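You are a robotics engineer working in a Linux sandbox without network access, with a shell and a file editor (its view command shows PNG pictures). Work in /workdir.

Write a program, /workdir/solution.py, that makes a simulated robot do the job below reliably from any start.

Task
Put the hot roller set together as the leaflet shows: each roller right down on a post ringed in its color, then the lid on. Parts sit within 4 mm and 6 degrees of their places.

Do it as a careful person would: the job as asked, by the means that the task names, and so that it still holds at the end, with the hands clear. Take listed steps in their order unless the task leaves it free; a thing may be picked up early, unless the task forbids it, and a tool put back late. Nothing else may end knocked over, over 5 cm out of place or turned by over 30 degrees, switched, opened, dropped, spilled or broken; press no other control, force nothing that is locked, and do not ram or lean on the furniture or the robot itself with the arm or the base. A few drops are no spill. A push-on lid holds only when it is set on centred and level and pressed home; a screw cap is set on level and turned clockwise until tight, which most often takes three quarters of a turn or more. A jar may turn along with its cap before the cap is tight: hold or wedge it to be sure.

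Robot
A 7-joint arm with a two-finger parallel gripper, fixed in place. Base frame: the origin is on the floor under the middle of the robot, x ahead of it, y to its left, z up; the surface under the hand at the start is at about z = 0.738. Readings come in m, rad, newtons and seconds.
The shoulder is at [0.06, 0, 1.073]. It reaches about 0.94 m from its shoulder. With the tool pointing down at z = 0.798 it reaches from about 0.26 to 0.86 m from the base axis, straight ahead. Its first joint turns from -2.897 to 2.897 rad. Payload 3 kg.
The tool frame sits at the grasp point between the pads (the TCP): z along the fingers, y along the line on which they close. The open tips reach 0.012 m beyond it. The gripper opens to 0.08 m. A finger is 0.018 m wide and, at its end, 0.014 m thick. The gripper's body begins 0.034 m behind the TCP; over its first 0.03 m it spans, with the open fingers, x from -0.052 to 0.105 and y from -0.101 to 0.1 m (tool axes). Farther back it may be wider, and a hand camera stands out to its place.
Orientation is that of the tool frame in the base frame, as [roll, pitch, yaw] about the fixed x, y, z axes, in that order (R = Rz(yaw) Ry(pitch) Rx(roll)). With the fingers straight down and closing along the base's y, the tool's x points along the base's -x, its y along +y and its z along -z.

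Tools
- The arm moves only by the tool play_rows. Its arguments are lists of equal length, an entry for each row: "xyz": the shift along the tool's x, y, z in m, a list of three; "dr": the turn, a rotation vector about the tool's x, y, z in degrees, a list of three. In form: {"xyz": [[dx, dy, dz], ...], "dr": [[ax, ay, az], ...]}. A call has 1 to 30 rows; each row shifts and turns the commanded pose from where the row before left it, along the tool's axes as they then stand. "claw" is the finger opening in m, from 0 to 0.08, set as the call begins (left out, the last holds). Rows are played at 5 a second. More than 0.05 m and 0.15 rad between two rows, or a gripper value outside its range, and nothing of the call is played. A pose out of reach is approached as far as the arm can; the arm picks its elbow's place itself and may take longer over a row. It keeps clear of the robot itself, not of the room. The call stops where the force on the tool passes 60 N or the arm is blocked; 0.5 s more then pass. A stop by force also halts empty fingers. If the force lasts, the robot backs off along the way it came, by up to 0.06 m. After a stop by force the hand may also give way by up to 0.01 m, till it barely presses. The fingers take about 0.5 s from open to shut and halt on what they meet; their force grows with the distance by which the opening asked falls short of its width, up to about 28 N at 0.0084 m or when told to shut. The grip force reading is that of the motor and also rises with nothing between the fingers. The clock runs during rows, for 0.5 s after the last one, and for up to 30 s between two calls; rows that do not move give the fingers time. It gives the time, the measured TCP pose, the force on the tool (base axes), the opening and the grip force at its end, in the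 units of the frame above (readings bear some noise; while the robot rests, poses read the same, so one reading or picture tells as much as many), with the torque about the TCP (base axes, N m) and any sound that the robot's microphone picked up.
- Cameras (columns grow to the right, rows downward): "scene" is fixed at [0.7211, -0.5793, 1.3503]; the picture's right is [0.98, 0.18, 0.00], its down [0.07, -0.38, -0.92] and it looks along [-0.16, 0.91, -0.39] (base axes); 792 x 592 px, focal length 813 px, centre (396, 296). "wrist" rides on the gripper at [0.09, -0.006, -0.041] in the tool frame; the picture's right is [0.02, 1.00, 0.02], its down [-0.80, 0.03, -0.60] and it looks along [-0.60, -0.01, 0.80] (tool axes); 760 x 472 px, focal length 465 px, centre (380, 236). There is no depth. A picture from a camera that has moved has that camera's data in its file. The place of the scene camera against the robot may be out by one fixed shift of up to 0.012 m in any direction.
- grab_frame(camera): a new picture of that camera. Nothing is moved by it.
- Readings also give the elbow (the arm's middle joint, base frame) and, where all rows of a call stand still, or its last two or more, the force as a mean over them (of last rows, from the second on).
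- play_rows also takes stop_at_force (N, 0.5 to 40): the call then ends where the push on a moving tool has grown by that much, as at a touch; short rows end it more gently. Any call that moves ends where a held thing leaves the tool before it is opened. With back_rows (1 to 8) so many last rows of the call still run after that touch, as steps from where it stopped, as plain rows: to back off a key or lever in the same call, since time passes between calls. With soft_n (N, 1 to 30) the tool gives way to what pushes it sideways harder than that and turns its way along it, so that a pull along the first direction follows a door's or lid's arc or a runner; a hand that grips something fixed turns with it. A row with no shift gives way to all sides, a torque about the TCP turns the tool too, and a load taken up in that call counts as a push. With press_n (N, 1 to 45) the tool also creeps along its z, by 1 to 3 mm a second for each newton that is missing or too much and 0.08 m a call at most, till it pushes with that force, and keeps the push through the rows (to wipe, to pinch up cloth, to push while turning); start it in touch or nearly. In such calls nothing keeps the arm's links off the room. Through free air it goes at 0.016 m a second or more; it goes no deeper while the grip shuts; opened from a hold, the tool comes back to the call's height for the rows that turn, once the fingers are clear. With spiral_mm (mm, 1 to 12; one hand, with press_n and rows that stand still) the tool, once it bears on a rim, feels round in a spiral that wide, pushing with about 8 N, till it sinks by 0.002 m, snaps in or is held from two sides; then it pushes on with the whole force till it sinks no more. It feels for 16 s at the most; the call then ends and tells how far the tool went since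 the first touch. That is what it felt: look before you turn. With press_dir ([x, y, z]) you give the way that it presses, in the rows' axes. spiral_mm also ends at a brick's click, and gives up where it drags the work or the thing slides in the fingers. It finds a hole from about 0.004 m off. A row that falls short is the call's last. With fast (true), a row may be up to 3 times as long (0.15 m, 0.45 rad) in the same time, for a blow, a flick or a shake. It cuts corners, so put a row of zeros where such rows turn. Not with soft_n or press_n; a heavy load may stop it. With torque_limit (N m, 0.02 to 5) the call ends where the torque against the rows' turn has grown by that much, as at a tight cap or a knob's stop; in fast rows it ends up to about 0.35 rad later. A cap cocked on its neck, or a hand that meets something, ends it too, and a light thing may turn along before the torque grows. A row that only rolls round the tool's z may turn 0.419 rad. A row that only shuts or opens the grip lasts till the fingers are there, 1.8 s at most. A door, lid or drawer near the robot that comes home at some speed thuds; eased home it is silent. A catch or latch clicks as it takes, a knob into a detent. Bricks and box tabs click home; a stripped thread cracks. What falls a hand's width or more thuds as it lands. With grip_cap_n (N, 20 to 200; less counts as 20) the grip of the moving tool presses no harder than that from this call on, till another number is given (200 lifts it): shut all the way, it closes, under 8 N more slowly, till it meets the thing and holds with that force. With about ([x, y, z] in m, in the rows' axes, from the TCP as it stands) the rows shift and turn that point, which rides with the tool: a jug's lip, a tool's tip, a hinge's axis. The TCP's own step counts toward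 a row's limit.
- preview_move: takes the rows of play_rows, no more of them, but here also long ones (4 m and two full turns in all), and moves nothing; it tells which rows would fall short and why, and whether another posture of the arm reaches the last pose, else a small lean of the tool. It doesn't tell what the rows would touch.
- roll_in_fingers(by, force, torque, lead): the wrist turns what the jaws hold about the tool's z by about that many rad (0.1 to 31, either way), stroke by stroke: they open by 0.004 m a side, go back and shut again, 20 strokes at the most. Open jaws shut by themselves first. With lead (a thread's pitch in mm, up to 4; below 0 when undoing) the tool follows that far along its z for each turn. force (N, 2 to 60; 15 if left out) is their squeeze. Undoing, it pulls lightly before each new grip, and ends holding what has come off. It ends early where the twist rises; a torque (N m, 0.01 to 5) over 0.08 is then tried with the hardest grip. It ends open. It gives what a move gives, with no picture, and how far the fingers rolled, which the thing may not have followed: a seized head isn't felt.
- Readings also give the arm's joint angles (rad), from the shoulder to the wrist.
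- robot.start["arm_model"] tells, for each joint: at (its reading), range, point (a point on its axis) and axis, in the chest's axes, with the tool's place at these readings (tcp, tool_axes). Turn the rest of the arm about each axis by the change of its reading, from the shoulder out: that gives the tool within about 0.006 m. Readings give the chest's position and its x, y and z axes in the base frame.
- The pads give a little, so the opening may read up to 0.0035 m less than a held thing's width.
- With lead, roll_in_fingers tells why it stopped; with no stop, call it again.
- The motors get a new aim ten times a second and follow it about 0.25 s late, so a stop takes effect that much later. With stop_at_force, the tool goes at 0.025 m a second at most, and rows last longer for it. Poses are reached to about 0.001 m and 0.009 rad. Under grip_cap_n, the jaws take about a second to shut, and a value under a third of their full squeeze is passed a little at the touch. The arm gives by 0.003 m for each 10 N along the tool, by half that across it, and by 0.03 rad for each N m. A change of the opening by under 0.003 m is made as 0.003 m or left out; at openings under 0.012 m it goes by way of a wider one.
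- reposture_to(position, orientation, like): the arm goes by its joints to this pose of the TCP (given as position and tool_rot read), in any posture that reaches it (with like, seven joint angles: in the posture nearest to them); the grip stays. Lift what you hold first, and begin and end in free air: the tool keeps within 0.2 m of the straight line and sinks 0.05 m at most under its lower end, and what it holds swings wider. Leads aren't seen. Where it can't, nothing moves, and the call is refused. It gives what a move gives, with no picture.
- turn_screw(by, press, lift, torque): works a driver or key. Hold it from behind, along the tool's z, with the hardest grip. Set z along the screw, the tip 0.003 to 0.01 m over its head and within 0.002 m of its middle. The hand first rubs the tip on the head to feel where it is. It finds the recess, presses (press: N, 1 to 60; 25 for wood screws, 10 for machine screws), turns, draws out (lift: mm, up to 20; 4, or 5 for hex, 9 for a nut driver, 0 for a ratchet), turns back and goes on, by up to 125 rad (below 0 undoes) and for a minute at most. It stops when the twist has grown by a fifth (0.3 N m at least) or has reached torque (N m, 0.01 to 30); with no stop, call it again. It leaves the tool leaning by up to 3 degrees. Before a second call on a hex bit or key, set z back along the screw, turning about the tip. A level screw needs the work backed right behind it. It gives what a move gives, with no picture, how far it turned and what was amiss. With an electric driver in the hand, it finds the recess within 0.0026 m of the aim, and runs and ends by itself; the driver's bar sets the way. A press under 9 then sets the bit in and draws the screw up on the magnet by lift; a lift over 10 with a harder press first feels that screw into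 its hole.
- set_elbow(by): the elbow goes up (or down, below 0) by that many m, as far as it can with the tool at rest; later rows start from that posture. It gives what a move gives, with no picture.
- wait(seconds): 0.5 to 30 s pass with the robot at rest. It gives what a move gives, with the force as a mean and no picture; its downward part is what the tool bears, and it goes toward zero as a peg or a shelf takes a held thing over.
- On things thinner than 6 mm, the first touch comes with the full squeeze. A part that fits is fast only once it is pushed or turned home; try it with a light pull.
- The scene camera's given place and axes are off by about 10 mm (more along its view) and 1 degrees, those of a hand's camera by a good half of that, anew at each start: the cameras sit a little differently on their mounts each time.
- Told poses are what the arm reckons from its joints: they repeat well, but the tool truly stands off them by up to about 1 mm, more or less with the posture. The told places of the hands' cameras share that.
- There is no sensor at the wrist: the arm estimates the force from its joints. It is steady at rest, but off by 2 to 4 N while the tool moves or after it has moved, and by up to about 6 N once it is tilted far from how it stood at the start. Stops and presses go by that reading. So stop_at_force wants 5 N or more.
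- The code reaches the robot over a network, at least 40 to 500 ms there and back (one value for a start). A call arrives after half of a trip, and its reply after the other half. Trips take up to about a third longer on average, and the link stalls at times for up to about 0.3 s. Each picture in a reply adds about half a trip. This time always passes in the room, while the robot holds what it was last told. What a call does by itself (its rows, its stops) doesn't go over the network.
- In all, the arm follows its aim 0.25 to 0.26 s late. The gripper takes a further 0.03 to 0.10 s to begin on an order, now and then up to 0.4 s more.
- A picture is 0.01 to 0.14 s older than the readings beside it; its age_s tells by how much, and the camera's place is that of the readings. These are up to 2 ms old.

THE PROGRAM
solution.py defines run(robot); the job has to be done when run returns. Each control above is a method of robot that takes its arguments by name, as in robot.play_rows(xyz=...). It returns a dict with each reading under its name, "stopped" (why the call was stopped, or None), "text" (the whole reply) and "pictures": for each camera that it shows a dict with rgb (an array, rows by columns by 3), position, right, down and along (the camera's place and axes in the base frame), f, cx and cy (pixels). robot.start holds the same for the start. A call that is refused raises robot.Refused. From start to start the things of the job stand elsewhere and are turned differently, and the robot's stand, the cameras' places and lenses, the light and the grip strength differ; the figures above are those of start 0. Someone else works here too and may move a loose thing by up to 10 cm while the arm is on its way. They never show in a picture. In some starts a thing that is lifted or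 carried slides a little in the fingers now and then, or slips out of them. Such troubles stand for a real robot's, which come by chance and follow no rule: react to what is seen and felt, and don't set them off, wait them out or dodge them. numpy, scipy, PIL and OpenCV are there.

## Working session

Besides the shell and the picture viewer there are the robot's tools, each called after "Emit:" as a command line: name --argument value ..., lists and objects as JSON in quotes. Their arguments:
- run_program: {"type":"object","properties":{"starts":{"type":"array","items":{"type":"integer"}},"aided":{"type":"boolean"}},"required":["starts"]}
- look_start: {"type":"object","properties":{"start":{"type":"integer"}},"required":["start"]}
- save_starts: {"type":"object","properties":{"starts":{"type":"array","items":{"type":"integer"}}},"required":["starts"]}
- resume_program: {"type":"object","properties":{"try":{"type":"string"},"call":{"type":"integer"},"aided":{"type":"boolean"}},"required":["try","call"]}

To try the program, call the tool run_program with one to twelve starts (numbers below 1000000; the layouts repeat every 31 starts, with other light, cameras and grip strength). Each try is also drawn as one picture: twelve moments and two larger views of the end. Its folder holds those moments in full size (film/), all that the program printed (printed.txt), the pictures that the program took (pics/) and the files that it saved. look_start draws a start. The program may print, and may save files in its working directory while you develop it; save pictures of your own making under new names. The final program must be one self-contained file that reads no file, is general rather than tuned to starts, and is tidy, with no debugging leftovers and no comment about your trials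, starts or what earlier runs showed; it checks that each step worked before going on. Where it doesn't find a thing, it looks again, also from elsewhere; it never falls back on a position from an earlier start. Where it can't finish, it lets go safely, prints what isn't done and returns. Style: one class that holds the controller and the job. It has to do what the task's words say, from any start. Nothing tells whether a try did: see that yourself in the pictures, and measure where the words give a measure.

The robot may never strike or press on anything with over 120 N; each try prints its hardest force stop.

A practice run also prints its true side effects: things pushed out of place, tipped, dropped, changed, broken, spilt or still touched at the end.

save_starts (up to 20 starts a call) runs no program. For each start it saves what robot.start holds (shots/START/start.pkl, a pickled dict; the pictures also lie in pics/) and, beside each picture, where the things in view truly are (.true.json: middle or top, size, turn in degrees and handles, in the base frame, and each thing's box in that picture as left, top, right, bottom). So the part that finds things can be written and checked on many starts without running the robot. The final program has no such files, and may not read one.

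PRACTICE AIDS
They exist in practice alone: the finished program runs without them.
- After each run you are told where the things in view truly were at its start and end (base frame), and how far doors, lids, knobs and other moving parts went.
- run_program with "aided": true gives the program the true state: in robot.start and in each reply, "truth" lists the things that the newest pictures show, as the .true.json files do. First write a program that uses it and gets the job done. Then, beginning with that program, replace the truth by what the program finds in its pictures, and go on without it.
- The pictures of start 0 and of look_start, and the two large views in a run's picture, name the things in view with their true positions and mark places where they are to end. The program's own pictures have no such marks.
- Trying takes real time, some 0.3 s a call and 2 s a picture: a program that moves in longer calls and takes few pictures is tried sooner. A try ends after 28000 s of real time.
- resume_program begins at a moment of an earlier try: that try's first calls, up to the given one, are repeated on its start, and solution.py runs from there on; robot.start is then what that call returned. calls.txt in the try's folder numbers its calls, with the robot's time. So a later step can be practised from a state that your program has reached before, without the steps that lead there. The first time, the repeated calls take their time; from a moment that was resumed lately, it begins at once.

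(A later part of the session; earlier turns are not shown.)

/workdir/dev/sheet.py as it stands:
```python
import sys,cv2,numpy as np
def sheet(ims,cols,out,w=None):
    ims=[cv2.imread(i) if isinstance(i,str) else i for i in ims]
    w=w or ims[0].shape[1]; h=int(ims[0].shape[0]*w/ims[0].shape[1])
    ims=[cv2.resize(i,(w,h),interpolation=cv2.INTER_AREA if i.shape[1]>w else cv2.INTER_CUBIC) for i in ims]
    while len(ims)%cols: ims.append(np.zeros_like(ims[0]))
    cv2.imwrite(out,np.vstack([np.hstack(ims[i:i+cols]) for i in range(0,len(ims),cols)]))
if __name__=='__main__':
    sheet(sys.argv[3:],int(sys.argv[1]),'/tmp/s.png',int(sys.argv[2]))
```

View /tmp/s.png

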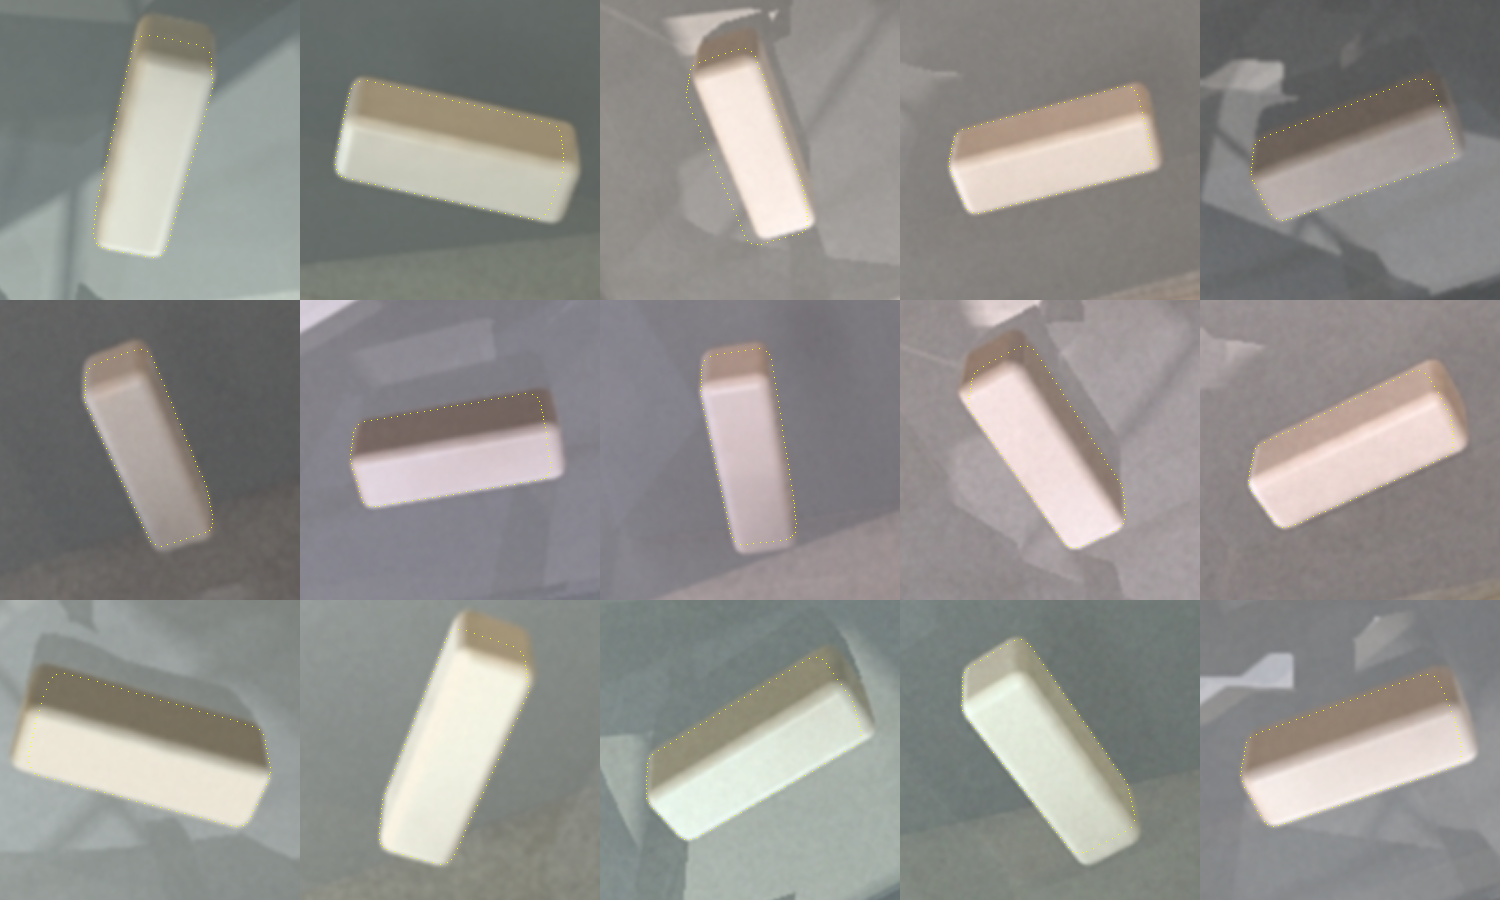

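```bash
cd /workdir && ls && cat dev/p0_head.py && cat dev/p1_vision.py
```

```text
dev
pics
runs
shots
solution.py
start0
"""Puts the hot roller set together: pink, teal and purple rollers on their posts, then the lid.

Lengths are in m, angles in rad. Sizes are those of the set at scale 1; its scale, all places
and all heights are measured in the pictures of the hand's camera.
"""
from itertools import product
from types import SimpleNamespace as Record

import cv2
import numpy as np
from scipy import ndimage
from scipy.optimize import least_squares
from scipy.spatial.transform import Rotation

UP = np.array([0.0, 0.0, 1.0])

# The set. The colours are listed in the order of the leaflet's steps.
COLOURS = ("pink", "teal", "purple")
HUE_RANGE = {"pink": (-32, 39), "teal": (145, 225), "purple": (41, 95)}  # degrees, log chroma
ROLLER_RADIUS = {"pink": 0.0131, "teal": 0.0160, "purple": 0.0194}
RING_RADIUS = {"pink": 0.0149, "teal": 0.01785, "purple": 0.02125}
POST_RADIUS = {"pink": 0.007, "teal": 0.010, "purple": 0.013}
POST_ALONG = {"pink": -0.0564, "teal": -0.0061, "purple": 0.0519}
POST_COLOURS = [colour for colour in COLOURS for _ in range(2)]
POST_PLACES = np.array([[POST_ALONG[c], y, 0.0] for c in COLOURS for y in (0.03, -0.03)])
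ROLLER_HEIGHT = 0.062
ROLLER_WAIST = 0.0012  # the ribbed part is this much slimmer than the rims
POST_HEIGHT = 0.045
DECK_HEIGHT = 0.047
LEDGE_HEIGHT = 0.039  # of the ledge round the deck, on which the lid rests
HEATER_HALF = np.array([0.090, 0.066, DECK_HEIGHT / 2])
LID_HALF = np.array([0.088, 0.064, 0.040])
KNOB_HALF = np.array([0.0225, 0.008, 0.0085])
KNOB_ROUNDING = 0.003


# ---------------------------------------------------------------------------- geometry

def unit(vector):
    return vector / np.maximum(np.linalg.norm(vector, axis=-1, keepdims=True), 1e-12)


def wrapped(angle, period=2 * np.pi):
    return (angle + period / 2) % period - period / 2


def rotation(vector):
    return Rotation.from_rotvec(vector).as_matrix()


def heading(vector):
    return np.arctan2(vector[1], vector[0])


def apart(a, b):
    """Level distance between two points."""
    return np.hypot(a[0] - b[0], a[1] - b[1])


def at_height(point, z):
    return np.array([point[0], point[1], z])


def circle(count):
    angles = np.linspace(0, 2 * np.pi, count, endpoint=False)
    return np.c_[np.cos(angles), np.sin(angles), np.zeros(count)]


def axes_about(axis):
    """A frame with the given z axis and a level y axis."""
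    y = rotation(UP * heading(axis))[:, 1]
    return np.c_[np.cross(y, axis), y, axis]


def changed(record, **fields):
    return Record(**{**vars(record), **fields})


def placed(body, points):
    """Points given in a body's own frame, in the frame in which the body is given."""
    return body.centre + np.asarray(points) @ body.axes.T


def make_roller(colour, scale, centre, axis=UP):
    """A roller; its z axis runs from the open end to the closed one."""
    radius, half = ROLLER_RADIUS[colour] * scale, ROLLER_HEIGHT * scale / 2
    profile = [(radius - 0.0006, -half), (radius, 0.001 - half),
               (radius, half - 0.0015), (radius - 0.001, half)]
    hull = np.vstack([circle(40) * r + UP * z for r, z in profile])
    return Record(colour=colour, centre=centre, axes=axes_about(axis), hull=hull,
                  half=np.array([radius, radius, half]))


def make_knob(scale, centre, yaw):
    """The lid's knob, which stands for the lid; its x axis runs along both."""
    half = KNOB_HALF * scale
    octant = unit(np.array(list(product(range(3), repeat=3))[1:], float))
    corner = half - KNOB_ROUNDING + KNOB_ROUNDING * octant
    hull = np.vstack([corner * signs for signs in product((-1, 1), repeat=3)])
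    return Record(colour=None, centre=centre, axes=rotation(UP * yaw), hull=hull, half=half)


def end_of(body, sign):
    return body.centre + sign * body.half[2] * body.axes[:, 2]


def stands(roller):
    return roller.axes[2, 2] > 0.97


def post_feet(heater):
    return placed(heater, POST_PLACES * heater.scale)


def seat_of(heater, post):
    """The roller as it sits right down on that post."""
    centre = post_feet(heater)[post] + UP * ROLLER_HEIGHT * heater.scale / 2
    return make_roller(POST_COLOURS[post], heater.scale, centre)


# ---------------------------------------------------------------------------- pictures

def make_view(picture):
    """A picture with its camera, its whiteness and its tint in each of the rollers' colours."""
    rgb = cv2.GaussianBlur(picture["rgb"].astype(np.float32), (0, 0), 0.8)
    logs = np.log(rgb + 8)
    red, blue = logs[..., 0] - logs[..., 1], logs[..., 2] - logs[..., 1]
    greyish = np.hypot(red, blue) <= max(0.3, np.percentile(np.hypot(red, blue), 20))
    red, blue = red - np.median(red[greyish]), blue - np.median(blue[greyish])
    chroma, hue = np.hypot(red, blue), np.degrees(np.arctan2(blue, red))
    glaring = (rgb[..., 0] > np.maximum(230, rgb[..., 2])) & (np.abs(hue - 60) < 40)
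    hue[glaring] = 15  # pink looks purple where its red is clipped
    tint = {}
    for colour, (low, high) in HUE_RANGE.items():
        inside = (high - low) / 2 - np.abs(wrapped(hue - (low + high) / 2, 360))
        tint[colour] = chroma * np.clip(inside / 8 + 0.5, 0, 1)
    axes = Rotation.from_matrix(np.c_[picture["right"], picture["down"], picture["along"]])
    return Record(rgb=rgb, white=logs.min(axis=2), tint=tint, free=np.ones(hue.shape, np.float32),
                  eye=np.array(picture["position"], float), axes=axes.as_matrix(), f=picture["f"],
                  middle=np.array([picture["cx"], picture["cy"]]) - 0.5)


def corrected(view, error):
    """The view with its camera shifted and turned, along the camera's own axes."""
    return changed(view, eye=view.eye + view.axes @ error[:3], axes=view.axes @ rotation(error[3:]))


def project(view, points):
    local = (points - view.eye) @ view.axes
    return local[..., :2] / np.maximum(local[..., 2:], 0.005) * view.f + view.middle


def rays(view, pixels):
    flat = (np.asarray(pixels) - view.middle) / view.f
    return unit(np.concatenate([flat, np.ones_like(flat[..., :1])], axis=-1) @ view.axes.T)


def on_plane(view, pixels, z):
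    directions = rays(view, pixels)
    return view.eye + directions * (z - view.eye[2]) / np.minimum(directions[..., 2:], -0.02)


def sample(image, pixels):
    pixels = np.asarray(pixels)
    values = ndimage.map_coordinates(image, pixels.reshape(-1, 2).T[::-1], order=1)
    return values.reshape(pixels.shape[:-1])


def in_sight(view, points):
    return sample(view.free, project(view, points)) > 0.99


def level_grid(centre, reach, step):
    offsets = np.arange(-reach, reach + step / 2, step)
    x, y = np.meshgrid(offsets, offsets)
    return centre + np.dstack([x, y, np.zeros_like(x)])


def warped(image, pixels):
    return cv2.remap(image, np.clip(pixels, -9, 9999).astype(np.float32), None, cv2.INTER_LINEAR)


def covered(view, points, margin=0):
    """Mask of the pixels within the outline of some points."""
    mask = np.zeros(view.free.shape, np.uint8)
    hull = cv2.convexHull(np.clip(project(view, points), -5000, 5000).round().astype(np.int32))
    cv2.fillConvexPoly(mask, hull, 1)
    if margin:
        cv2.polylines(mask, [hull], True, 1, 2 * margin)
    return mask > 0


def peaks(response, least, spacing, count):
    rows, columns = np.nonzero((response > least) & (response >= cv2.dilate(
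        response, np.ones((spacing, spacing), np.uint8))))
    found = []
    for i in np.argsort(-response[rows, columns])[:20 * count]:
        if all(np.hypot(rows[i] - r, columns[i] - c) > spacing / 2 for r, c in found):
            found.append((rows[i], columns[i]))
    return found[:count]


def find_dots(view, centre, reach):
    """The white dots of roller tops near a point and at its height, as (colour, place)."""
    grid = level_grid(centre, reach, 0.001)
    white = warped(view.white, project(view, grid))
    around = cv2.circle(np.zeros((17, 17), np.uint8), (8, 8), 8, 1)
    dots = []
    for peak in peaks(cv2.blur(white, (3, 3)) - cv2.dilate(white, around), 0.06, 15, 60):
        patch = level_grid(grid[peak], 0.008, 0.0004)
        patch = patch[np.linalg.norm(patch - grid[peak], axis=2) < 0.008]
        values = sample(view.white, project(view, patch))
        low, high = np.percentile(values, [25, 95])
        weights = np.clip((values - low) / (high - low + 1e-6) - 0.35, 1e-9, 0.3)
        place = np.average(patch, axis=0, weights=weights)
        face = place + circle(16) * 0.009
        tints = {c: sample(view.tint[c], project(view, face)) for c in COLOURS}
        if in_sight(view, face).all() and np.percentile(sum(tints.values()), 15) > 0.06:
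            front = unit(at_height(view.eye - place, 0))
            below = place - np.outer(np.linspace(0.008, 0.03, 8), UP)
            sides = {c: sample(view.tint[c], project(view, below + front * ROLLER_RADIUS[c]))
                     for c in COLOURS}
            dots.append((max(COLOURS, key=lambda c: tints[c].mean() + 0.5 * sides[c].mean()), place))
    return dots


def find_rings(view, centre, reach):
    """Thin coloured rings near a point and at its height, as (colour, place)."""
    grid = level_grid(centre, reach, 0.001)
    pixels = project(view, grid)
    distance = np.hypot(*np.mgrid[-29:30, -29:30])
    rings = []
    for colour in COLOURS:
        lines = cv2.morphologyEx(warped(view.tint[colour] * view.free, pixels), cv2.MORPH_TOPHAT,
                                 cv2.getStructuringElement(cv2.MORPH_ELLIPSE, (9, 9)))
        response = np.zeros_like(lines)
        for size in (0.95, 1.0, 1.05):
            off = np.abs(distance - RING_RADIUS[colour] * size * 1000)
            on, beside = off < 1.2, np.abs(off - 4.5) < 1.2
            kernel = on / on.sum() - beside / beside.sum()
            response = np.maximum(response, cv2.filter2D(np.minimum(lines, 0.25), -1, kernel))
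        rings += [(colour, grid[peak]) for peak in peaks(response, 0.055, 25, 4)]
    return rings


def match_heater(marks, scale, z):
    """The heater on whose posts most of the marks lie, colour by colour; None under four."""
    spots = np.array([complex(*place[:2]) for _, place in marks])
    posts = POST_PLACES[:, 0] + 1j * POST_PLACES[:, 1]
    pairs = [(m, p) for m, p in product(range(len(marks)), range(6))
             if marks[m][0] == POST_COLOURS[p]]
    best = []
    for (m1, p1), (m2, p2) in product(pairs, pairs):
        if p1 < p2:
            gain = (spots[m2] - spots[m1]) / (posts[p2] - posts[p1])
            if abs(abs(gain) / scale - 1) < 0.13:
                expected = spots[m1] + gain * (posts - posts[p1])
                hits = {p: spots[m] for m, p in pairs if abs(spots[m] - expected[p]) < 0.006}
                best = max(best, list(hits.items()), key=len)
    if len(best) < 4:
        return None
    gain, centre = np.polyfit([posts[p] for p, _ in best], [spot for _, spot in best], 1)
    return Record(centre=np.array([centre.real, centre.imag, z]),
                  axes=rotation(UP * np.angle(gain)), scale=abs(gain))


def trace_ring(view, heater, post, span):
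    """Pixels along the middle of a post's ring, sought within span of where it should be."""
    colour = POST_COLOURS[post]
    radii = RING_RADIUS[colour] * heater.scale + np.linspace(-span, span, 41)
    pixels = project(view, post_feet(heater)[post] + circle(48)[:, None] * radii[:, None])
    tint = sample(view.tint[colour], pixels)
    ground = np.maximum(tint[:, :3].mean(axis=1), tint[:, -3:].mean(axis=1))
    height = (tint.max(axis=1) - ground) * (sample(view.free, pixels).min(axis=1) > 0.99)
    good = (height > max(0.1, 0.6 * np.percentile(height, 85))) & (height > 1.5 * ground)
    weights = np.maximum(tint - (ground + 0.4 * height)[:, None], 1e-9)[..., None]
    return ((pixels * weights).sum(axis=1) / weights.sum(axis=1))[good]


def ring_misfit(view, heater, post, pixels):
    foot = post_feet(heater)[post]
    radii = np.linalg.norm(on_plane(view, pixels, foot[2]) - foot, axis=1)
    return radii - RING_RADIUS[POST_COLOURS[post]] * heater.scale


def track_heater(view, heater):
    """The heater's level place from its rings and the rollers on it; None if it isn't there."""
    rise = UP * ROLLER_HEIGHT * heater.scale
    dots = [(post, place) for colour, place in find_dots(view, heater.centre + rise, 0.09)
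            for post, foot in enumerate(post_feet(heater))
            if colour == POST_COLOURS[post] and apart(foot, place) < 0.005]

    def moved(x):
        return changed(heater, centre=heater.centre + [x[0], x[1], 0],
                       axes=rotation(UP * x[2]) @ heater.axes)

    def misfit(x):
        guess = moved(x)
        return np.concatenate(
            [ring_misfit(view, guess, post, pixels) / 0.0004 for post, pixels in traces]
            + [(post_feet(guess)[post] - place)[:2] / 0.002 for post, place in dots]
            + [x / [0.02, 0.02, 0.03]])

    x = np.zeros(3)
    for span in (0.0055, 0.003):
        traces = [(post, trace_ring(view, moved(x), post, span))
                  for post in range(6) if post not in dict(dots)]
        traces = [(post, pixels) for post, pixels in traces if len(pixels) >= 10]
        x = least_squares(misfit, x, x_scale=0.001, loss="soft_l1").x
    on_rings = sum((np.abs(ring_misfit(view, moved(x), *t)) < 0.0005).sum() for t in traces)
    return moved(x) if on_rings >= 18 or len(dots) >= 4 else None


def find_heater(view, centre, reach, scale):
    """The heater near a point of its deck's height, with or without rollers on it."""
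    rise = UP * ROLLER_HEIGHT * scale
    marks = find_dots(view, centre + rise, reach) + find_rings(view, centre, reach)
    return match_heater(marks, scale, centre[2])


def calibrate(views, sightings):
    """Fits the camera's mounting error and the heater to its rings as seen from several sides.

    Gives the error, the heater, and by how much the worst view disagrees with the others.
    """
    traces = [[(post, trace_ring(view, seen, post, 0.004)) for post in range(6)]
              for view, seen in zip(views, sightings)]

    def unpacked(x):
        heater = Record(centre=x[6:9], axes=rotation(UP * x[9]), scale=x[10])
        return x[:6], heater, x[11:].reshape(-1, 3)

    def misfit(x):
        error, heater, shifts = unpacked(x)
        parts = [error / np.repeat([0.01, 0.015], 3), shifts.ravel() / 0.0004]
        for view, shift, rings in zip(views, shifts, traces):
            view = corrected(changed(view, eye=view.eye + shift), error)
            parts += [ring_misfit(view, heater, post, pixels) / 0.0003 for post, pixels in rings]
        return np.concatenate(parts)

    first = sightings[0]
    x = np.r_[np.zeros(6), first.centre, heading(first.axes[:, 0]), first.scale,
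              np.zeros(3 * len(views))]
    for loss in ("linear", "soft_l1"):
        x = least_squares(misfit, x, x_scale="jac", loss=loss, f_scale=2, max_nfev=30).x
    error, heater, shifts = unpacked(x)
    return error, heater, np.linalg.norm(shifts, axis=1).max()


def outline(view, body, count=90):
    """Points spread along a body's outline, and the outward directions in the picture."""
    points = placed(body, body.hull)
    pixels = project(view, points)
    order = cv2.convexHull(pixels.astype(np.float32), returnPoints=False).ravel()
    order = np.r_[order, order[0]]
    sides = np.diff(pixels[order], axis=0)
    way = np.r_[0, np.cumsum(np.linalg.norm(np.diff(points[order], axis=0), axis=1))]
    stops = (np.arange(count) + 0.5) / count * way[-1]
    spread = np.column_stack([np.interp(stops, way, column) for column in points[order].T])
    normals = unit(sides[np.searchsorted(way, stops) - 1][:, ::-1] * [1, -1])
    outward = project(view, spread) - pixels.mean(axis=0)
    normals *= np.sign((normals * outward).sum(axis=1, keepdims=True))
    if body.colour:
        local = (spread - body.centre) @ body.axes
        ribbed = np.abs(local[:, 2] + 0.001) < body.half[2] - 0.008
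        local[ribbed, :2] *= 1 - ROLLER_WAIST / body.half[0]
        spread = placed(body, local)
    return spread, normals


def find_edges(view, body, span):
    """For the outline's points in sight: how many pixels further out the edge is, and if any."""
    points, normals = outline(view, body)
    steps = np.arange(-span - 3, span + 3.1, 0.5)
    lines = project(view, points)[:, None] + steps[:, None] * normals[:, None]
    bands = lines + np.array([-1.5, 0, 1.5])[:, None, None, None] * normals[:, None, ::-1] * [1, -1]
    rgb = np.stack([sample(view.rgb[..., k], bands).mean(axis=0) for k in range(3)], axis=-1)
    strength = np.linalg.norm(rgb[:, 7:-5] - rgb[:, 5:-7], axis=2)
    free = sample(view.free, lines) > 0.99
    weight = (free[:, :-12] & free[:, 12:]) * np.exp(-0.7 * (steps[6:-6] / span) ** 2)
    if body.colour:
        tint = sample(view.tint[body.colour], bands).mean(axis=0)
        weight = weight * np.clip((tint[:, :-12] - 2 * tint[:, 12:]) / 0.2, 0.3 * (span < 7), 1)
    before, here, after = strength[:, :-2], strength[:, 1:-1], strength[:, 2:]
    score = np.sqrt(here) * weight[:, 1:-1] * ((here >= before) & (here > after) & (here > 2))
    best = np.arange(len(points)), score.argmax(axis=1)
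    bend = np.minimum((before - 2 * here + after)[best], -1e-6)
    offsets = steps[7:-7][best[1]] + np.clip(0.25 * (before - after)[best] / bend, -0.5, 0.5)
    seen = free[:, len(steps) // 2]
    return points[seen], normals[seen], offsets[seen], score[best][seen] > 0.6


def fit_outline(views, body, slack, spans=(12, 8, 5, 3, 3), pivot=None):
    """Moves a body onto its edges in the views. Gives it and the share of its outline found.

    slack tells how far it may well be off: along its own axes, and about them at the pivot.
    """
    pivot = body.centre if pivot is None else pivot
    stiffness = np.diag(1 / np.square(slack))
    x, fitted = np.zeros(6), body
    for span in spans:
        rows, offsets = [], []
        for view in views:
            points, normals, offset, found = find_edges(view, fitted, span)
            motions = [np.broadcast_to(axis, points.shape) for axis in body.axes.T]
            motions += [np.cross(axis, points - pivot - body.axes @ x[:3]) for axis in body.axes.T]
            flow = (project(view, points + 1e-5 * np.array(motions)) - project(view, points)) / 1e-5
            rows.append((flow * normals).sum(axis=2).T[found])
            offsets.append(offset[found])
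        rows, offsets, step = np.vstack(rows), np.concatenate(offsets), np.zeros(6)
        for width in np.geomspace(span, span / 4, 6):
            weights = 0.15 / (1 + ((offsets - rows @ step) / width) ** 2) ** 2
            step = np.linalg.solve(rows.T * weights @ rows + stiffness,
                                   rows.T * weights @ offsets - stiffness @ x)
        x += step
        turn = rotation(body.axes @ x[3:])
        fitted = changed(body, centre=pivot + body.axes @ x[:3] + turn @ (body.centre - pivot),
                         axes=turn @ body.axes)
    edges = [find_edges(view, fitted, 3)[2:] for view in views]
    hits = np.concatenate([found & (np.abs(offset) < 2) for offset, found in edges])
    return fitted, hits.sum() / max(len(hits), 25 * len(views))


def find_standing(view, centre, reach, scale):
    """The rollers that stand, dot up, near a point of the surface."""
    height = ROLLER_HEIGHT * scale
    rollers = []
    for colour, dot in find_dots(view, centre + UP * height, reach):
        guess = make_roller(colour, scale, dot - UP * height / 2)
        roller, share = fit_outline([view], guess, [0.006] * 3 + [1e-4] * 3, spans=(6, 4, 3))
        top = on_plane(view, project(view, dot), end_of(roller, 1)[2])
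        if share > 0.4 and apart(top, roller.centre) < 0.002 and abs(top[2] - dot[2]) < 0.014:
            rollers.append(changed(roller, centre=top - UP * height / 2))
    return rollers


def crossing(view_a, point_a, view_b, point_b):
    """Where the sight lines through two points pass each other, and by what distance."""
    a, b = unit(point_a - view_a.eye), unit(point_b - view_b.eye)
    s, t = np.linalg.lstsq(np.c_[a, -b], view_b.eye - view_a.eye, rcond=None)[0]
    on_a, on_b = view_a.eye + s * a, view_b.eye + t * b
    return (on_a + on_b) / 2, np.linalg.norm(on_a - on_b)


def find_bars(view, centre, reach, scale):
    """Pale bars like the knob's top near a point and at its height, as (contrast, place, yaw)."""
    grid = level_grid(centre, reach, 0.002)
    pixels = project(view, grid)
    pale = cv2.morphologyEx(warped(view.white, pixels), cv2.MORPH_OPEN, np.ones((4, 4), np.uint8))
    pale = cv2.morphologyEx(pale, cv2.MORPH_TOPHAT,
                            cv2.getStructuringElement(cv2.MORPH_ELLIPSE, (23, 23)))
    pale = cv2.GaussianBlur(pale * warped(view.free, pixels), (0, 0), 4)
    length, width, depth = KNOB_HALF * scale
    frames = Rotation.from_rotvec(np.outer(np.arange(18) * np.pi / 18, UP)).as_matrix()
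    row = np.linspace(-1, 1, 5)
    face = np.array([[x * (length - 0.004), y * (width - 0.0035), 0] for x in row for y in (-1, 1)])
    sides = [np.c_[row * (length - 0.005), [s * (width + 0.003)] * 5, 0 * row] for s in (-1, 1)]
    sides += [np.c_[[s * (length + 0.003)] * 5, row * (width - 0.004), 0 * row] for s in (-1, 1)]
    face = np.einsum("aij,pj->api", frames, face)
    sides = np.einsum("aij,spj->aspi", frames, np.array(sides))
    bars = []
    for peak in peaks(pale, 0.04, 11, 25):
        places = level_grid(grid[peak], 0.012, 0.002).reshape(-1, 1, 1, 3)
        facing = sides.mean(axis=2) @ (view.eye - grid[peak]) > 0
        beside = places[:, None] + sides - facing[..., None, None] * UP * 2 * depth
        inner = sample(view.white, project(view, places + face))
        outer = sample(view.white, project(view, beside))
        outer = np.where(outer > 0, outer, 9).mean(axis=-1)
        steps = np.clip(inner.min(axis=-1)[..., None] - outer, -0.3, 0.4)
        score = steps.min(axis=-1) + steps.mean(axis=-1) - 2 * inner.std(axis=-1)
        i, j = np.unravel_index(score.argmax(), score.shape)
        top = project(view, places[i, 0] + face[j])
        if score[i, j] > 0.1 and sum(sample(view.tint[c], top).mean() for c in COLOURS) < 0.25:
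            bars.append((score[i, j], places[i].ravel(), j * np.pi / 18))
    return sorted(bars, key=lambda bar: -bar[0])


def fit_knob(views, sightings, scale):
    """The knob from the bars that were seen in each of the views; None if no two agree."""
    best, best_share = None, 0.6
    for a, b in product(range(len(views)), repeat=2):
        for (_, place_a, yaw_a), (_, place_b, yaw_b) in product(sightings[a], sightings[b]):
            top, miss = crossing(views[a], place_a, views[b], place_b)
            turn = wrapped(yaw_b - yaw_a, np.pi)
            if a < b and miss < 0.007 and abs(turn) < 0.5 and abs(top[2] - place_a[2]) < 0.05:
                guess = make_knob(scale, top - UP * KNOB_HALF[2] * scale, yaw_a + turn / 2)
                for lean, bonus in ((0.003, 0.06), (0.3, 0.0)):
                    knob, share = fit_outline(views, guess, [0.005] * 3 + [lean, lean, 0.2],
                                              spans=(8, 8, 6, 4, 3, 3))
                    if share + bonus > best_share:
                        best, best_share = knob, share + bonus
    return best
```

```bash
cd /workdir && cat dev/lib.py && cat dev/aided.py && cat dev/t4.py && cat dev/t2.py
```

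```text
import pickle,glob,sys,time
sys.path.insert(0,'/workdir/dev')
from sheet import sheet
for _p in sorted(glob.glob('/workdir/dev/p[0-9]_*.py')): exec(compile(open(_p).read(),_p,'exec'))
np.set_printoptions(precision=1,suppress=True,linewidth=200)
def mkview(l,r):
    v=make_view(r['pictures']['wrist']); v.tool=Record(centre=np.array(l['position']),axes=Rotation.from_euler('xyz',l['tool_rot']).as_matrix()); v.width=l['width']; v.truth=r.get('truth'); return v
def mask(v):
    for s in(-1,1):
        pts=np.array([[x,s*(v.width/2+y),z] for x in(-.011,.011) for y,z in((-.001,.013),(.016,.013),(-.001,-.034),(.03,-.034))])
        v.free[covered(v,placed(v.tool,pts),4)]=0
    return v
def draw(v,bodies,crop=None):
    im=v.rgb[...,::-1].clip(0,255).astype(np.uint8).copy(); k=1;o=np.zeros(2)
    if crop:
        c=project(v,bodies[0].centre); k=300/crop; o=c-crop/2
        im=cv2.warpAffine(im,np.array([[k,0,-o[0]*k],[0,k,-o[1]*k]]),(300,300),flags=cv2.INTER_CUBIC)
    for b,col in zip(bodies,[(0,255,255),(0,0,255)]+[(0,255,0)]*9):
        for u in (project(v,outline(v,b)[0])-o)*k: cv2.circle(im,tuple(int(round(x)) for x in np.clip(u,-999,2000)),1 if not crop else 0,col,-1)
    return im
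import numpy as np, pickle
from scipy.spatial.transform import Rotation as Rot
_f=open('out.txt','w')
def print(*a): _f.write(' '.join(map(str,a))+'\n'); _f.flush()
def down(yaw,tilt=0.0):
    return Rot.from_euler('z',yaw).as_matrix()@Rot.from_euler('y',-tilt).as_matrix()@np.diag([-1.,1,-1])
S=np.array([.06,0,1.073]); Z=np.array([0,0,1.])
def stretch(p,R):
    z=R[:,2]; F=p-.207*z-S; u=F-z*(F@z); return np.linalg.norm(F-.088*u/np.linalg.norm(u))
def az(c): return np.arctan2(c[1],c[0]-.06)
class J:
    def __init__(s,r): s.r=r; s.last=r.start; s.log=[]; s.tr=r.start['truth']
    def pose(s): return np.array(s.last['position']),Rot.from_euler('xyz',s.last['tool_rot']).as_matrix()
    def go(s,p,R,step=0.04,tag=None,**k):
        p0,R0=s.pose(); rv=Rot.from_matrix(R0.T@R).as_rotvec()
        n=int(max(1,np.ceil(np.linalg.norm(p-p0)/step),np.ceil(np.linalg.norm(rv)/0.14)))
        xyz=[];dr=[]
        for i in range(n):
            Ri=R0@Rot.from_rotvec(rv*i/n).as_matrix()
            xyz.append((Ri.T@(p-p0)/n).tolist()); dr.append(np.degrees(rv/n).tolist())
        s.last=s.r.play_rows(xyz=xyz,dr=dr,**k)
        p1,R1=s.pose()
        ex={k:v for k,v in s.last.items() if k not in ['stopped', 'text', 'time', 'position', 'tool_rot', 'contact_force', 'ft_torque', 'width', 'gripper_force', 'joint angles', 'elbow', "joints allow a turn about the tool's z of", 'chest position', 'chest axes', 'truth', 'pictures']}
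        if tag or ex or s.last['stopped']: print(' ',tag,np.round((p1-p)*1000,1),s.last['stopped'],s.last['time'],s.last['contact_force'],s.last['width'],s.last['gripper_force'],ex or '')
    def look(s,tag,c='wrist'):
        r=s.r.grab_frame(camera=c); s.log.append((tag,s.last,r)); s.tr=r['truth']; return r
    def claw(s,w):
        s.last=s.r.play_rows(xyz=[[0,0,0]],dr=[[0,0,0]],claw=w); print('  claw',w,s.last['width'],s.last['gripper_force'],s.last['contact_force'],s.last['time'])
    def view(s,tag,c,yaw,tilt,dist):
        while True:
            R=down(yaw,tilt); p=c-R@(np.array([.088,0,-.044])+dist*np.array([-.52,0,.854]))
            if stretch(p,R)<.7: break
            tilt+=.04; yaw+=.1*(az(c)-yaw)
        s.go(p,R); return s.look(tag)
    def find(s,name,near=None):
        L=[t for t in s.tr if name in t['name']]
        if near is not None: L.sort(key=lambda t:np.linalg.norm(np.array(t['centre'])-near))
        return L
def run(robot):
    j=J(robot)
    try: job(j)
    finally: pickle.dump(j.log,open('log.pkl','wb'))
def job(j):
    rs=[t for t in j.tr if t['name'].endswith('roller')]; lid=j.find('heater lid')[0]
    c=np.mean([t['centre'] for t in rs],0); a=az(c)
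    j.view('rollers',c,a,0,.38)
    c=(c*.55+np.array(lid['centre'])*.45); j.view('survey',c,az(c),0,.38)
    h=j.find('roller heater')[0]; c=np.array(h['centre']); a=az(c)
    j.view('heater',c,a,-.3,.25); j.view('heater',c,a+1.2,0,.27); j.view('heater',c,a-1.2,0,.27)
    sc=h['size'][0]/.18; zb=h['foot_top_z'][0]; H=.062*sc
    for i,t in enumerate(rs):
        c=np.array(t['centre']); print(t['name'],c)
        j.view('roller',c,az(c),0,.24); t=j.find(t['name'],c)[0]; c=np.array(t['centre'])
        hy=np.radians(h['yaw']); R=down(az(c)); g=np.r_[c[:2],zb+H-.008]
        j.go(g+.05*Z,R,claw=t['size'][0]+.016); j.look('hover'); t=j.find(t['name'],c)[0];print('  ',t['centre']); 
        if np.linalg.norm(t['centre'][:2]-g[:2])>.002: g[:2]=t['centre'][:2]; j.go(g+.05*Z,R)
        j.go(g,R,step=.015,tag='down'); j.claw(0.0); j.look('gripped')
        up=zb+.09*sc+H-.008+.02
        j.go(np.r_[g[:2],up],R,step=.025,tag='lift')
        hy=np.radians(h['yaw']); ex=np.array([np.cos(hy),np.sin(hy),0]); ey=np.cross(Z,ex)
        post=np.array(h['centre'])+sc*([-.0564,-.0061,.0519][i//2]*ex+(.03 if i%2==0 else -.03)*ey)
        R=down(hy+np.pi/2+(.75 if i%2 else -.75))
        j.go(np.r_[post[:2],up-.012],R,step=.025,tag='carry'); j.look('held'); print('  ',j.find(t['name'],j.pose()[0])[0],j.pose()[0],j.find('roller heater'))
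        post[2]=zb+.045*sc+H-.008
        j.go(post-.004*Z,R,step=.005,stop_at_force=8,tag='insert'); j.look('seated'); print('  ',j.find(t['name'],j.pose()[0])[0])
        j.claw(t['size'][0]+.009); j.go(post+.07*Z,R,step=.02,tag='up')
        j.view('check',np.array(h['centre'])+.03*Z,hy+np.pi/2,-.2,.24); print('  ',j.find(t['name'],post)[0]); h=(j.find('roller heater')+[h])[0]
    c=np.array(lid['centre'])+.04*Z; j.view('lid',c,az(c),0,.28); lid=j.find('heater lid')[0]; c=np.array(lid['centre'])+.04*Z
    j.view('lid',c,az(c)-.8,0,.2);j.view('lid',c,az(c)+.8,0,.2); lid=j.find('heater lid')[0]; c=np.array(lid['centre']); print(lid)
    y=az(c)+(np.radians(lid['yaw'])-az(c)+np.pi/2)%np.pi-np.pi/2; R=down(y); g=np.r_[c[:2],lid['foot_top_z'][1]-.002]
    j.go(g+.04*Z,R,claw=.035); j.look('lidhover'); j.go(g-.01*Z,R,step=.005,stop_at_force=6,tag='down'); g[2]=j.pose()[0][2]+.002; print(g); j.go(g,R); j.claw(0.); j.look('lidgrip')
    j.go(g+.125*Z,R,step=.025,tag='lift')
    y2=y+(hy-y+np.pi/2)%np.pi-np.pi/2; R=down(y2); p=np.r_[h['centre'][:2],g[2]+.125]
    j.go(p,R,step=.025,tag='carry'); j.look('lidheld');j.go(p-.07*Z,R,step=.01,tag='lower');j.look('lidlow'); print(j.find('heater'))
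    p[2]=g[2]+.03;j.go(p,R,step=.005,stop_at_force=8,tag='set'); j.claw(.035); j.go(p+.08*Z,R)
    c=np.array(h['centre'])+.05*Z; j.view('final',c,az(c),0,.25); print(j.find('heater')); j.look('scene','scene')
from lib import *
cal=pickle.load(open('dev/cal.pkl','rb')); E=[]; ims=[]
for f,(err,H) in cal.items():
    L=pickle.load(open(f,'rb')); zb=H.centre[2]-DECK_HEIGHT*H.scale; t0=time.time()
    V=[mask(corrected(mkview(l,r),err)) for t,l,r in L if t=='lid']
    if not V: continue
    x=[x for x in V[0].truth if x['name']=='heater lid'][0]; c=at_height(x['centre'],zb+.097*H.scale)
    S=[find_bars(v,c,.25,H.scale)[:3] for v in V]
    k=fit_knob(V[1:],S[1:],H.scale)
    d=' '.join('['+','.join(('*' if apart(p,c)<.006 else '')+'%.2f'%s for s,p,y in b)+']' for b in S)
    if k is None: print(f[9:17],None,d); continue
    e=np.r_[k.axes.T@(end_of(k,1)-c)*1000,np.degrees(wrapped(heading(k.axes[:,0])-np.radians(x['yaw']),np.pi)),np.degrees(np.arccos(k.axes[2,2]))];E.append(e)
    v=[mask(corrected(mkview(l,r),err)) for t,l,r in L if t=='final'][0]; c2=at_height(H.centre,zb+.136*H.scale)
    print(f[9:17],e,'%.2f'%fit_outline(V[1:],k,[1e-5]*6,(3,))[1],d,'final',[('*' if apart(p,c2)<.006 else '')+'%.2f'%s for s,p,y in find_bars(v,c2,.1,H.scale)[:3]],'%.1fs'%(time.time()-t0))
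    ims+=[draw(v,[k],140) for v in V[1:]]
print(np.mean(E,0),np.std(E,0)); sheet(ims[:15],5,'/tmp/s.png')
from lib import *
from collections import defaultdict
cal=pickle.load(open('dev/cal.pkl','rb')); E=defaultdict(list); bad=[]; ims=[]
for f,(err,H) in cal.items():
    L=pickle.load(open(f,'rb')); zb=H.centre[2]-DECK_HEIGHT*H.scale; n=0
    for i,(t,l,r) in enumerate(L):
        if t not in('rollers','roller','hover','held','check','gripped'): continue
        v=mask(corrected(mkview(l,r),err)); tr=[x for x in v.truth if x['name'].endswith('roller')]
        if t in('rollers','roller','hover'):
            c=on_plane(v,v.middle,zb+.06); R=find_standing(v,at_height(c,zb),.25,H.scale)
            for x in tr:
                if x['tilt']>5 or x['centre'][2]>zb+.04: continue
                m=[b for b in R if b.colour in x['name'] and apart(b.centre,x['centre'])<.012]
                if m: E[t].append((m[0].centre-x['centre'])*1000); E['z '+m[0].colour].append([(m[0].centre[2]-zb-m[0].half[2])*1000]); R=[b for b in R if b is not m[0]]
                elif in_sight(v,x['centre']+UP*.03+circle(8)*.02).all() and in_sight(v,np.array([x['centre']]))[0]: print('miss',f[9:17],t,i,x['name']); bad.append(draw(v,[make_roller(x['name'].split()[1],H.scale,np.array(x['centre']))],200))
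            for b in R: print('extra',f[9:17],t,i,b.colour,H.axes.T@(b.centre-H.centre)*1000)
        if t in('held','check'):
            h=track_heater(v,changed(H,centre=H.centre+[.002,.001,0]))
            if h: E['track '+t].append(np.r_[(h.centre-H.centre)[:2]*1000,np.degrees(heading(h.axes[:,0])-heading(H.axes[:,0]))])
            else: print('notrack',f[9:17],t,i)
        if t=='check':
            h=find_heater(v,H.centre,.2,H.scale)
            if not h or apart(h.centre,H.centre)>.003: print('nofind',f[9:17],i,h and apart(h.centre,H.centre))
        if t in('held','gripped') and v.width>.01:
            x=min(tr,key=lambda x:np.linalg.norm(x['centre']-v.tool.centre)); c=np.array(x['centre'])
            b=changed(make_roller(x['name'].split()[1],H.scale,c+v.tool.axes@[.003,0,-.004]),axes=v.tool.axes@np.diag([-1,1,-1]))
            b2,sh=fit_outline([v],b,[.005,.001,.006,.02,.1,1e-4],spans=(40,25,12,6,3,3),pivot=v.tool.centre)
            e=np.r_[v.tool.axes.T@(b2.centre-c)*1000,np.degrees(v.tool.axes.T@b2.axes[:,2])[:2],sh*100]; E[t+b.colour].append(e)
            tip=v.tool.axes.T@(end_of(b2,-1)-v.tool.centre)*1000
            if t=='gripped': tip0=tip
            else:
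                E['dtip'].append(tip-tip0)
                if abs(tip-tip0).max()>2.5 or sh<.6: print('slide?',f[9:17],i,tip-tip0,e); ims.append(draw(v,[b2],300))
for k,e in E.items(): print(k,len(e),np.mean(e,0),np.std(e,0),np.abs(e).max(0))
if bad+ims: sheet((bad[:10]+ims)[:15],5,'/tmp/s.png')
```

View /workdir/start0/pics/000_scene.png

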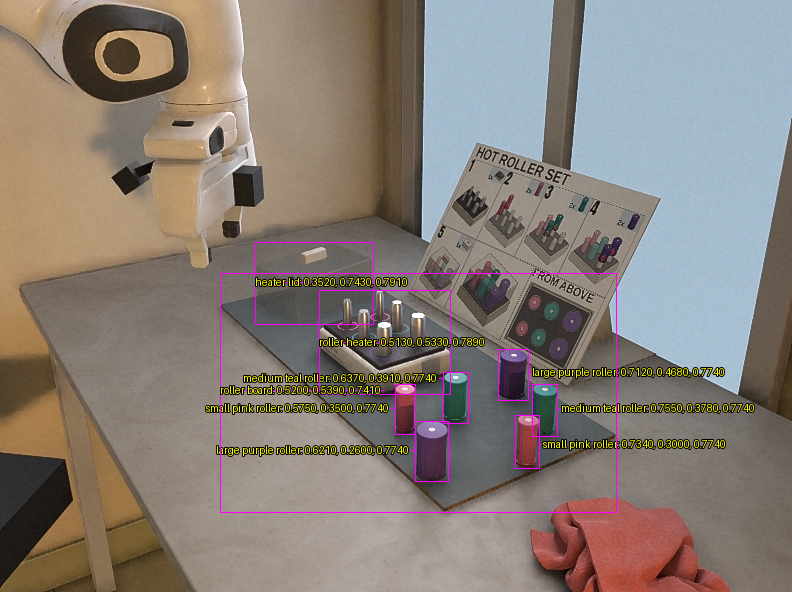

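```bash
cd /workdir && sed -i 's/KNOB_HALF = np.array(\[0.0225, 0.008, 0.0085\])/KNOB_HALF = np.array([0.0248, 0.008, 0.0085])/' dev/p0_head.py && PYTHONPATH=dev python3 dev/t4.py; nproc; free -g
```

```text
2
               total        used        free      shared  buff/cache   available
Mem:               3           0           2           0           1           3
Swap:              0           0           0Traceback (most recent call last):
  File "/workdir/dev/t4.py", line 1, in <module>
    from lib import *
  File "/workdir/dev/lib.py", line 3, in <module>
    from sheet import sheet
  File "/workdir/dev/sheet.py", line 1, in <module>
    import sys,cv2,numpy as np
ModuleNotFoundError: No module named 'cv2'
```

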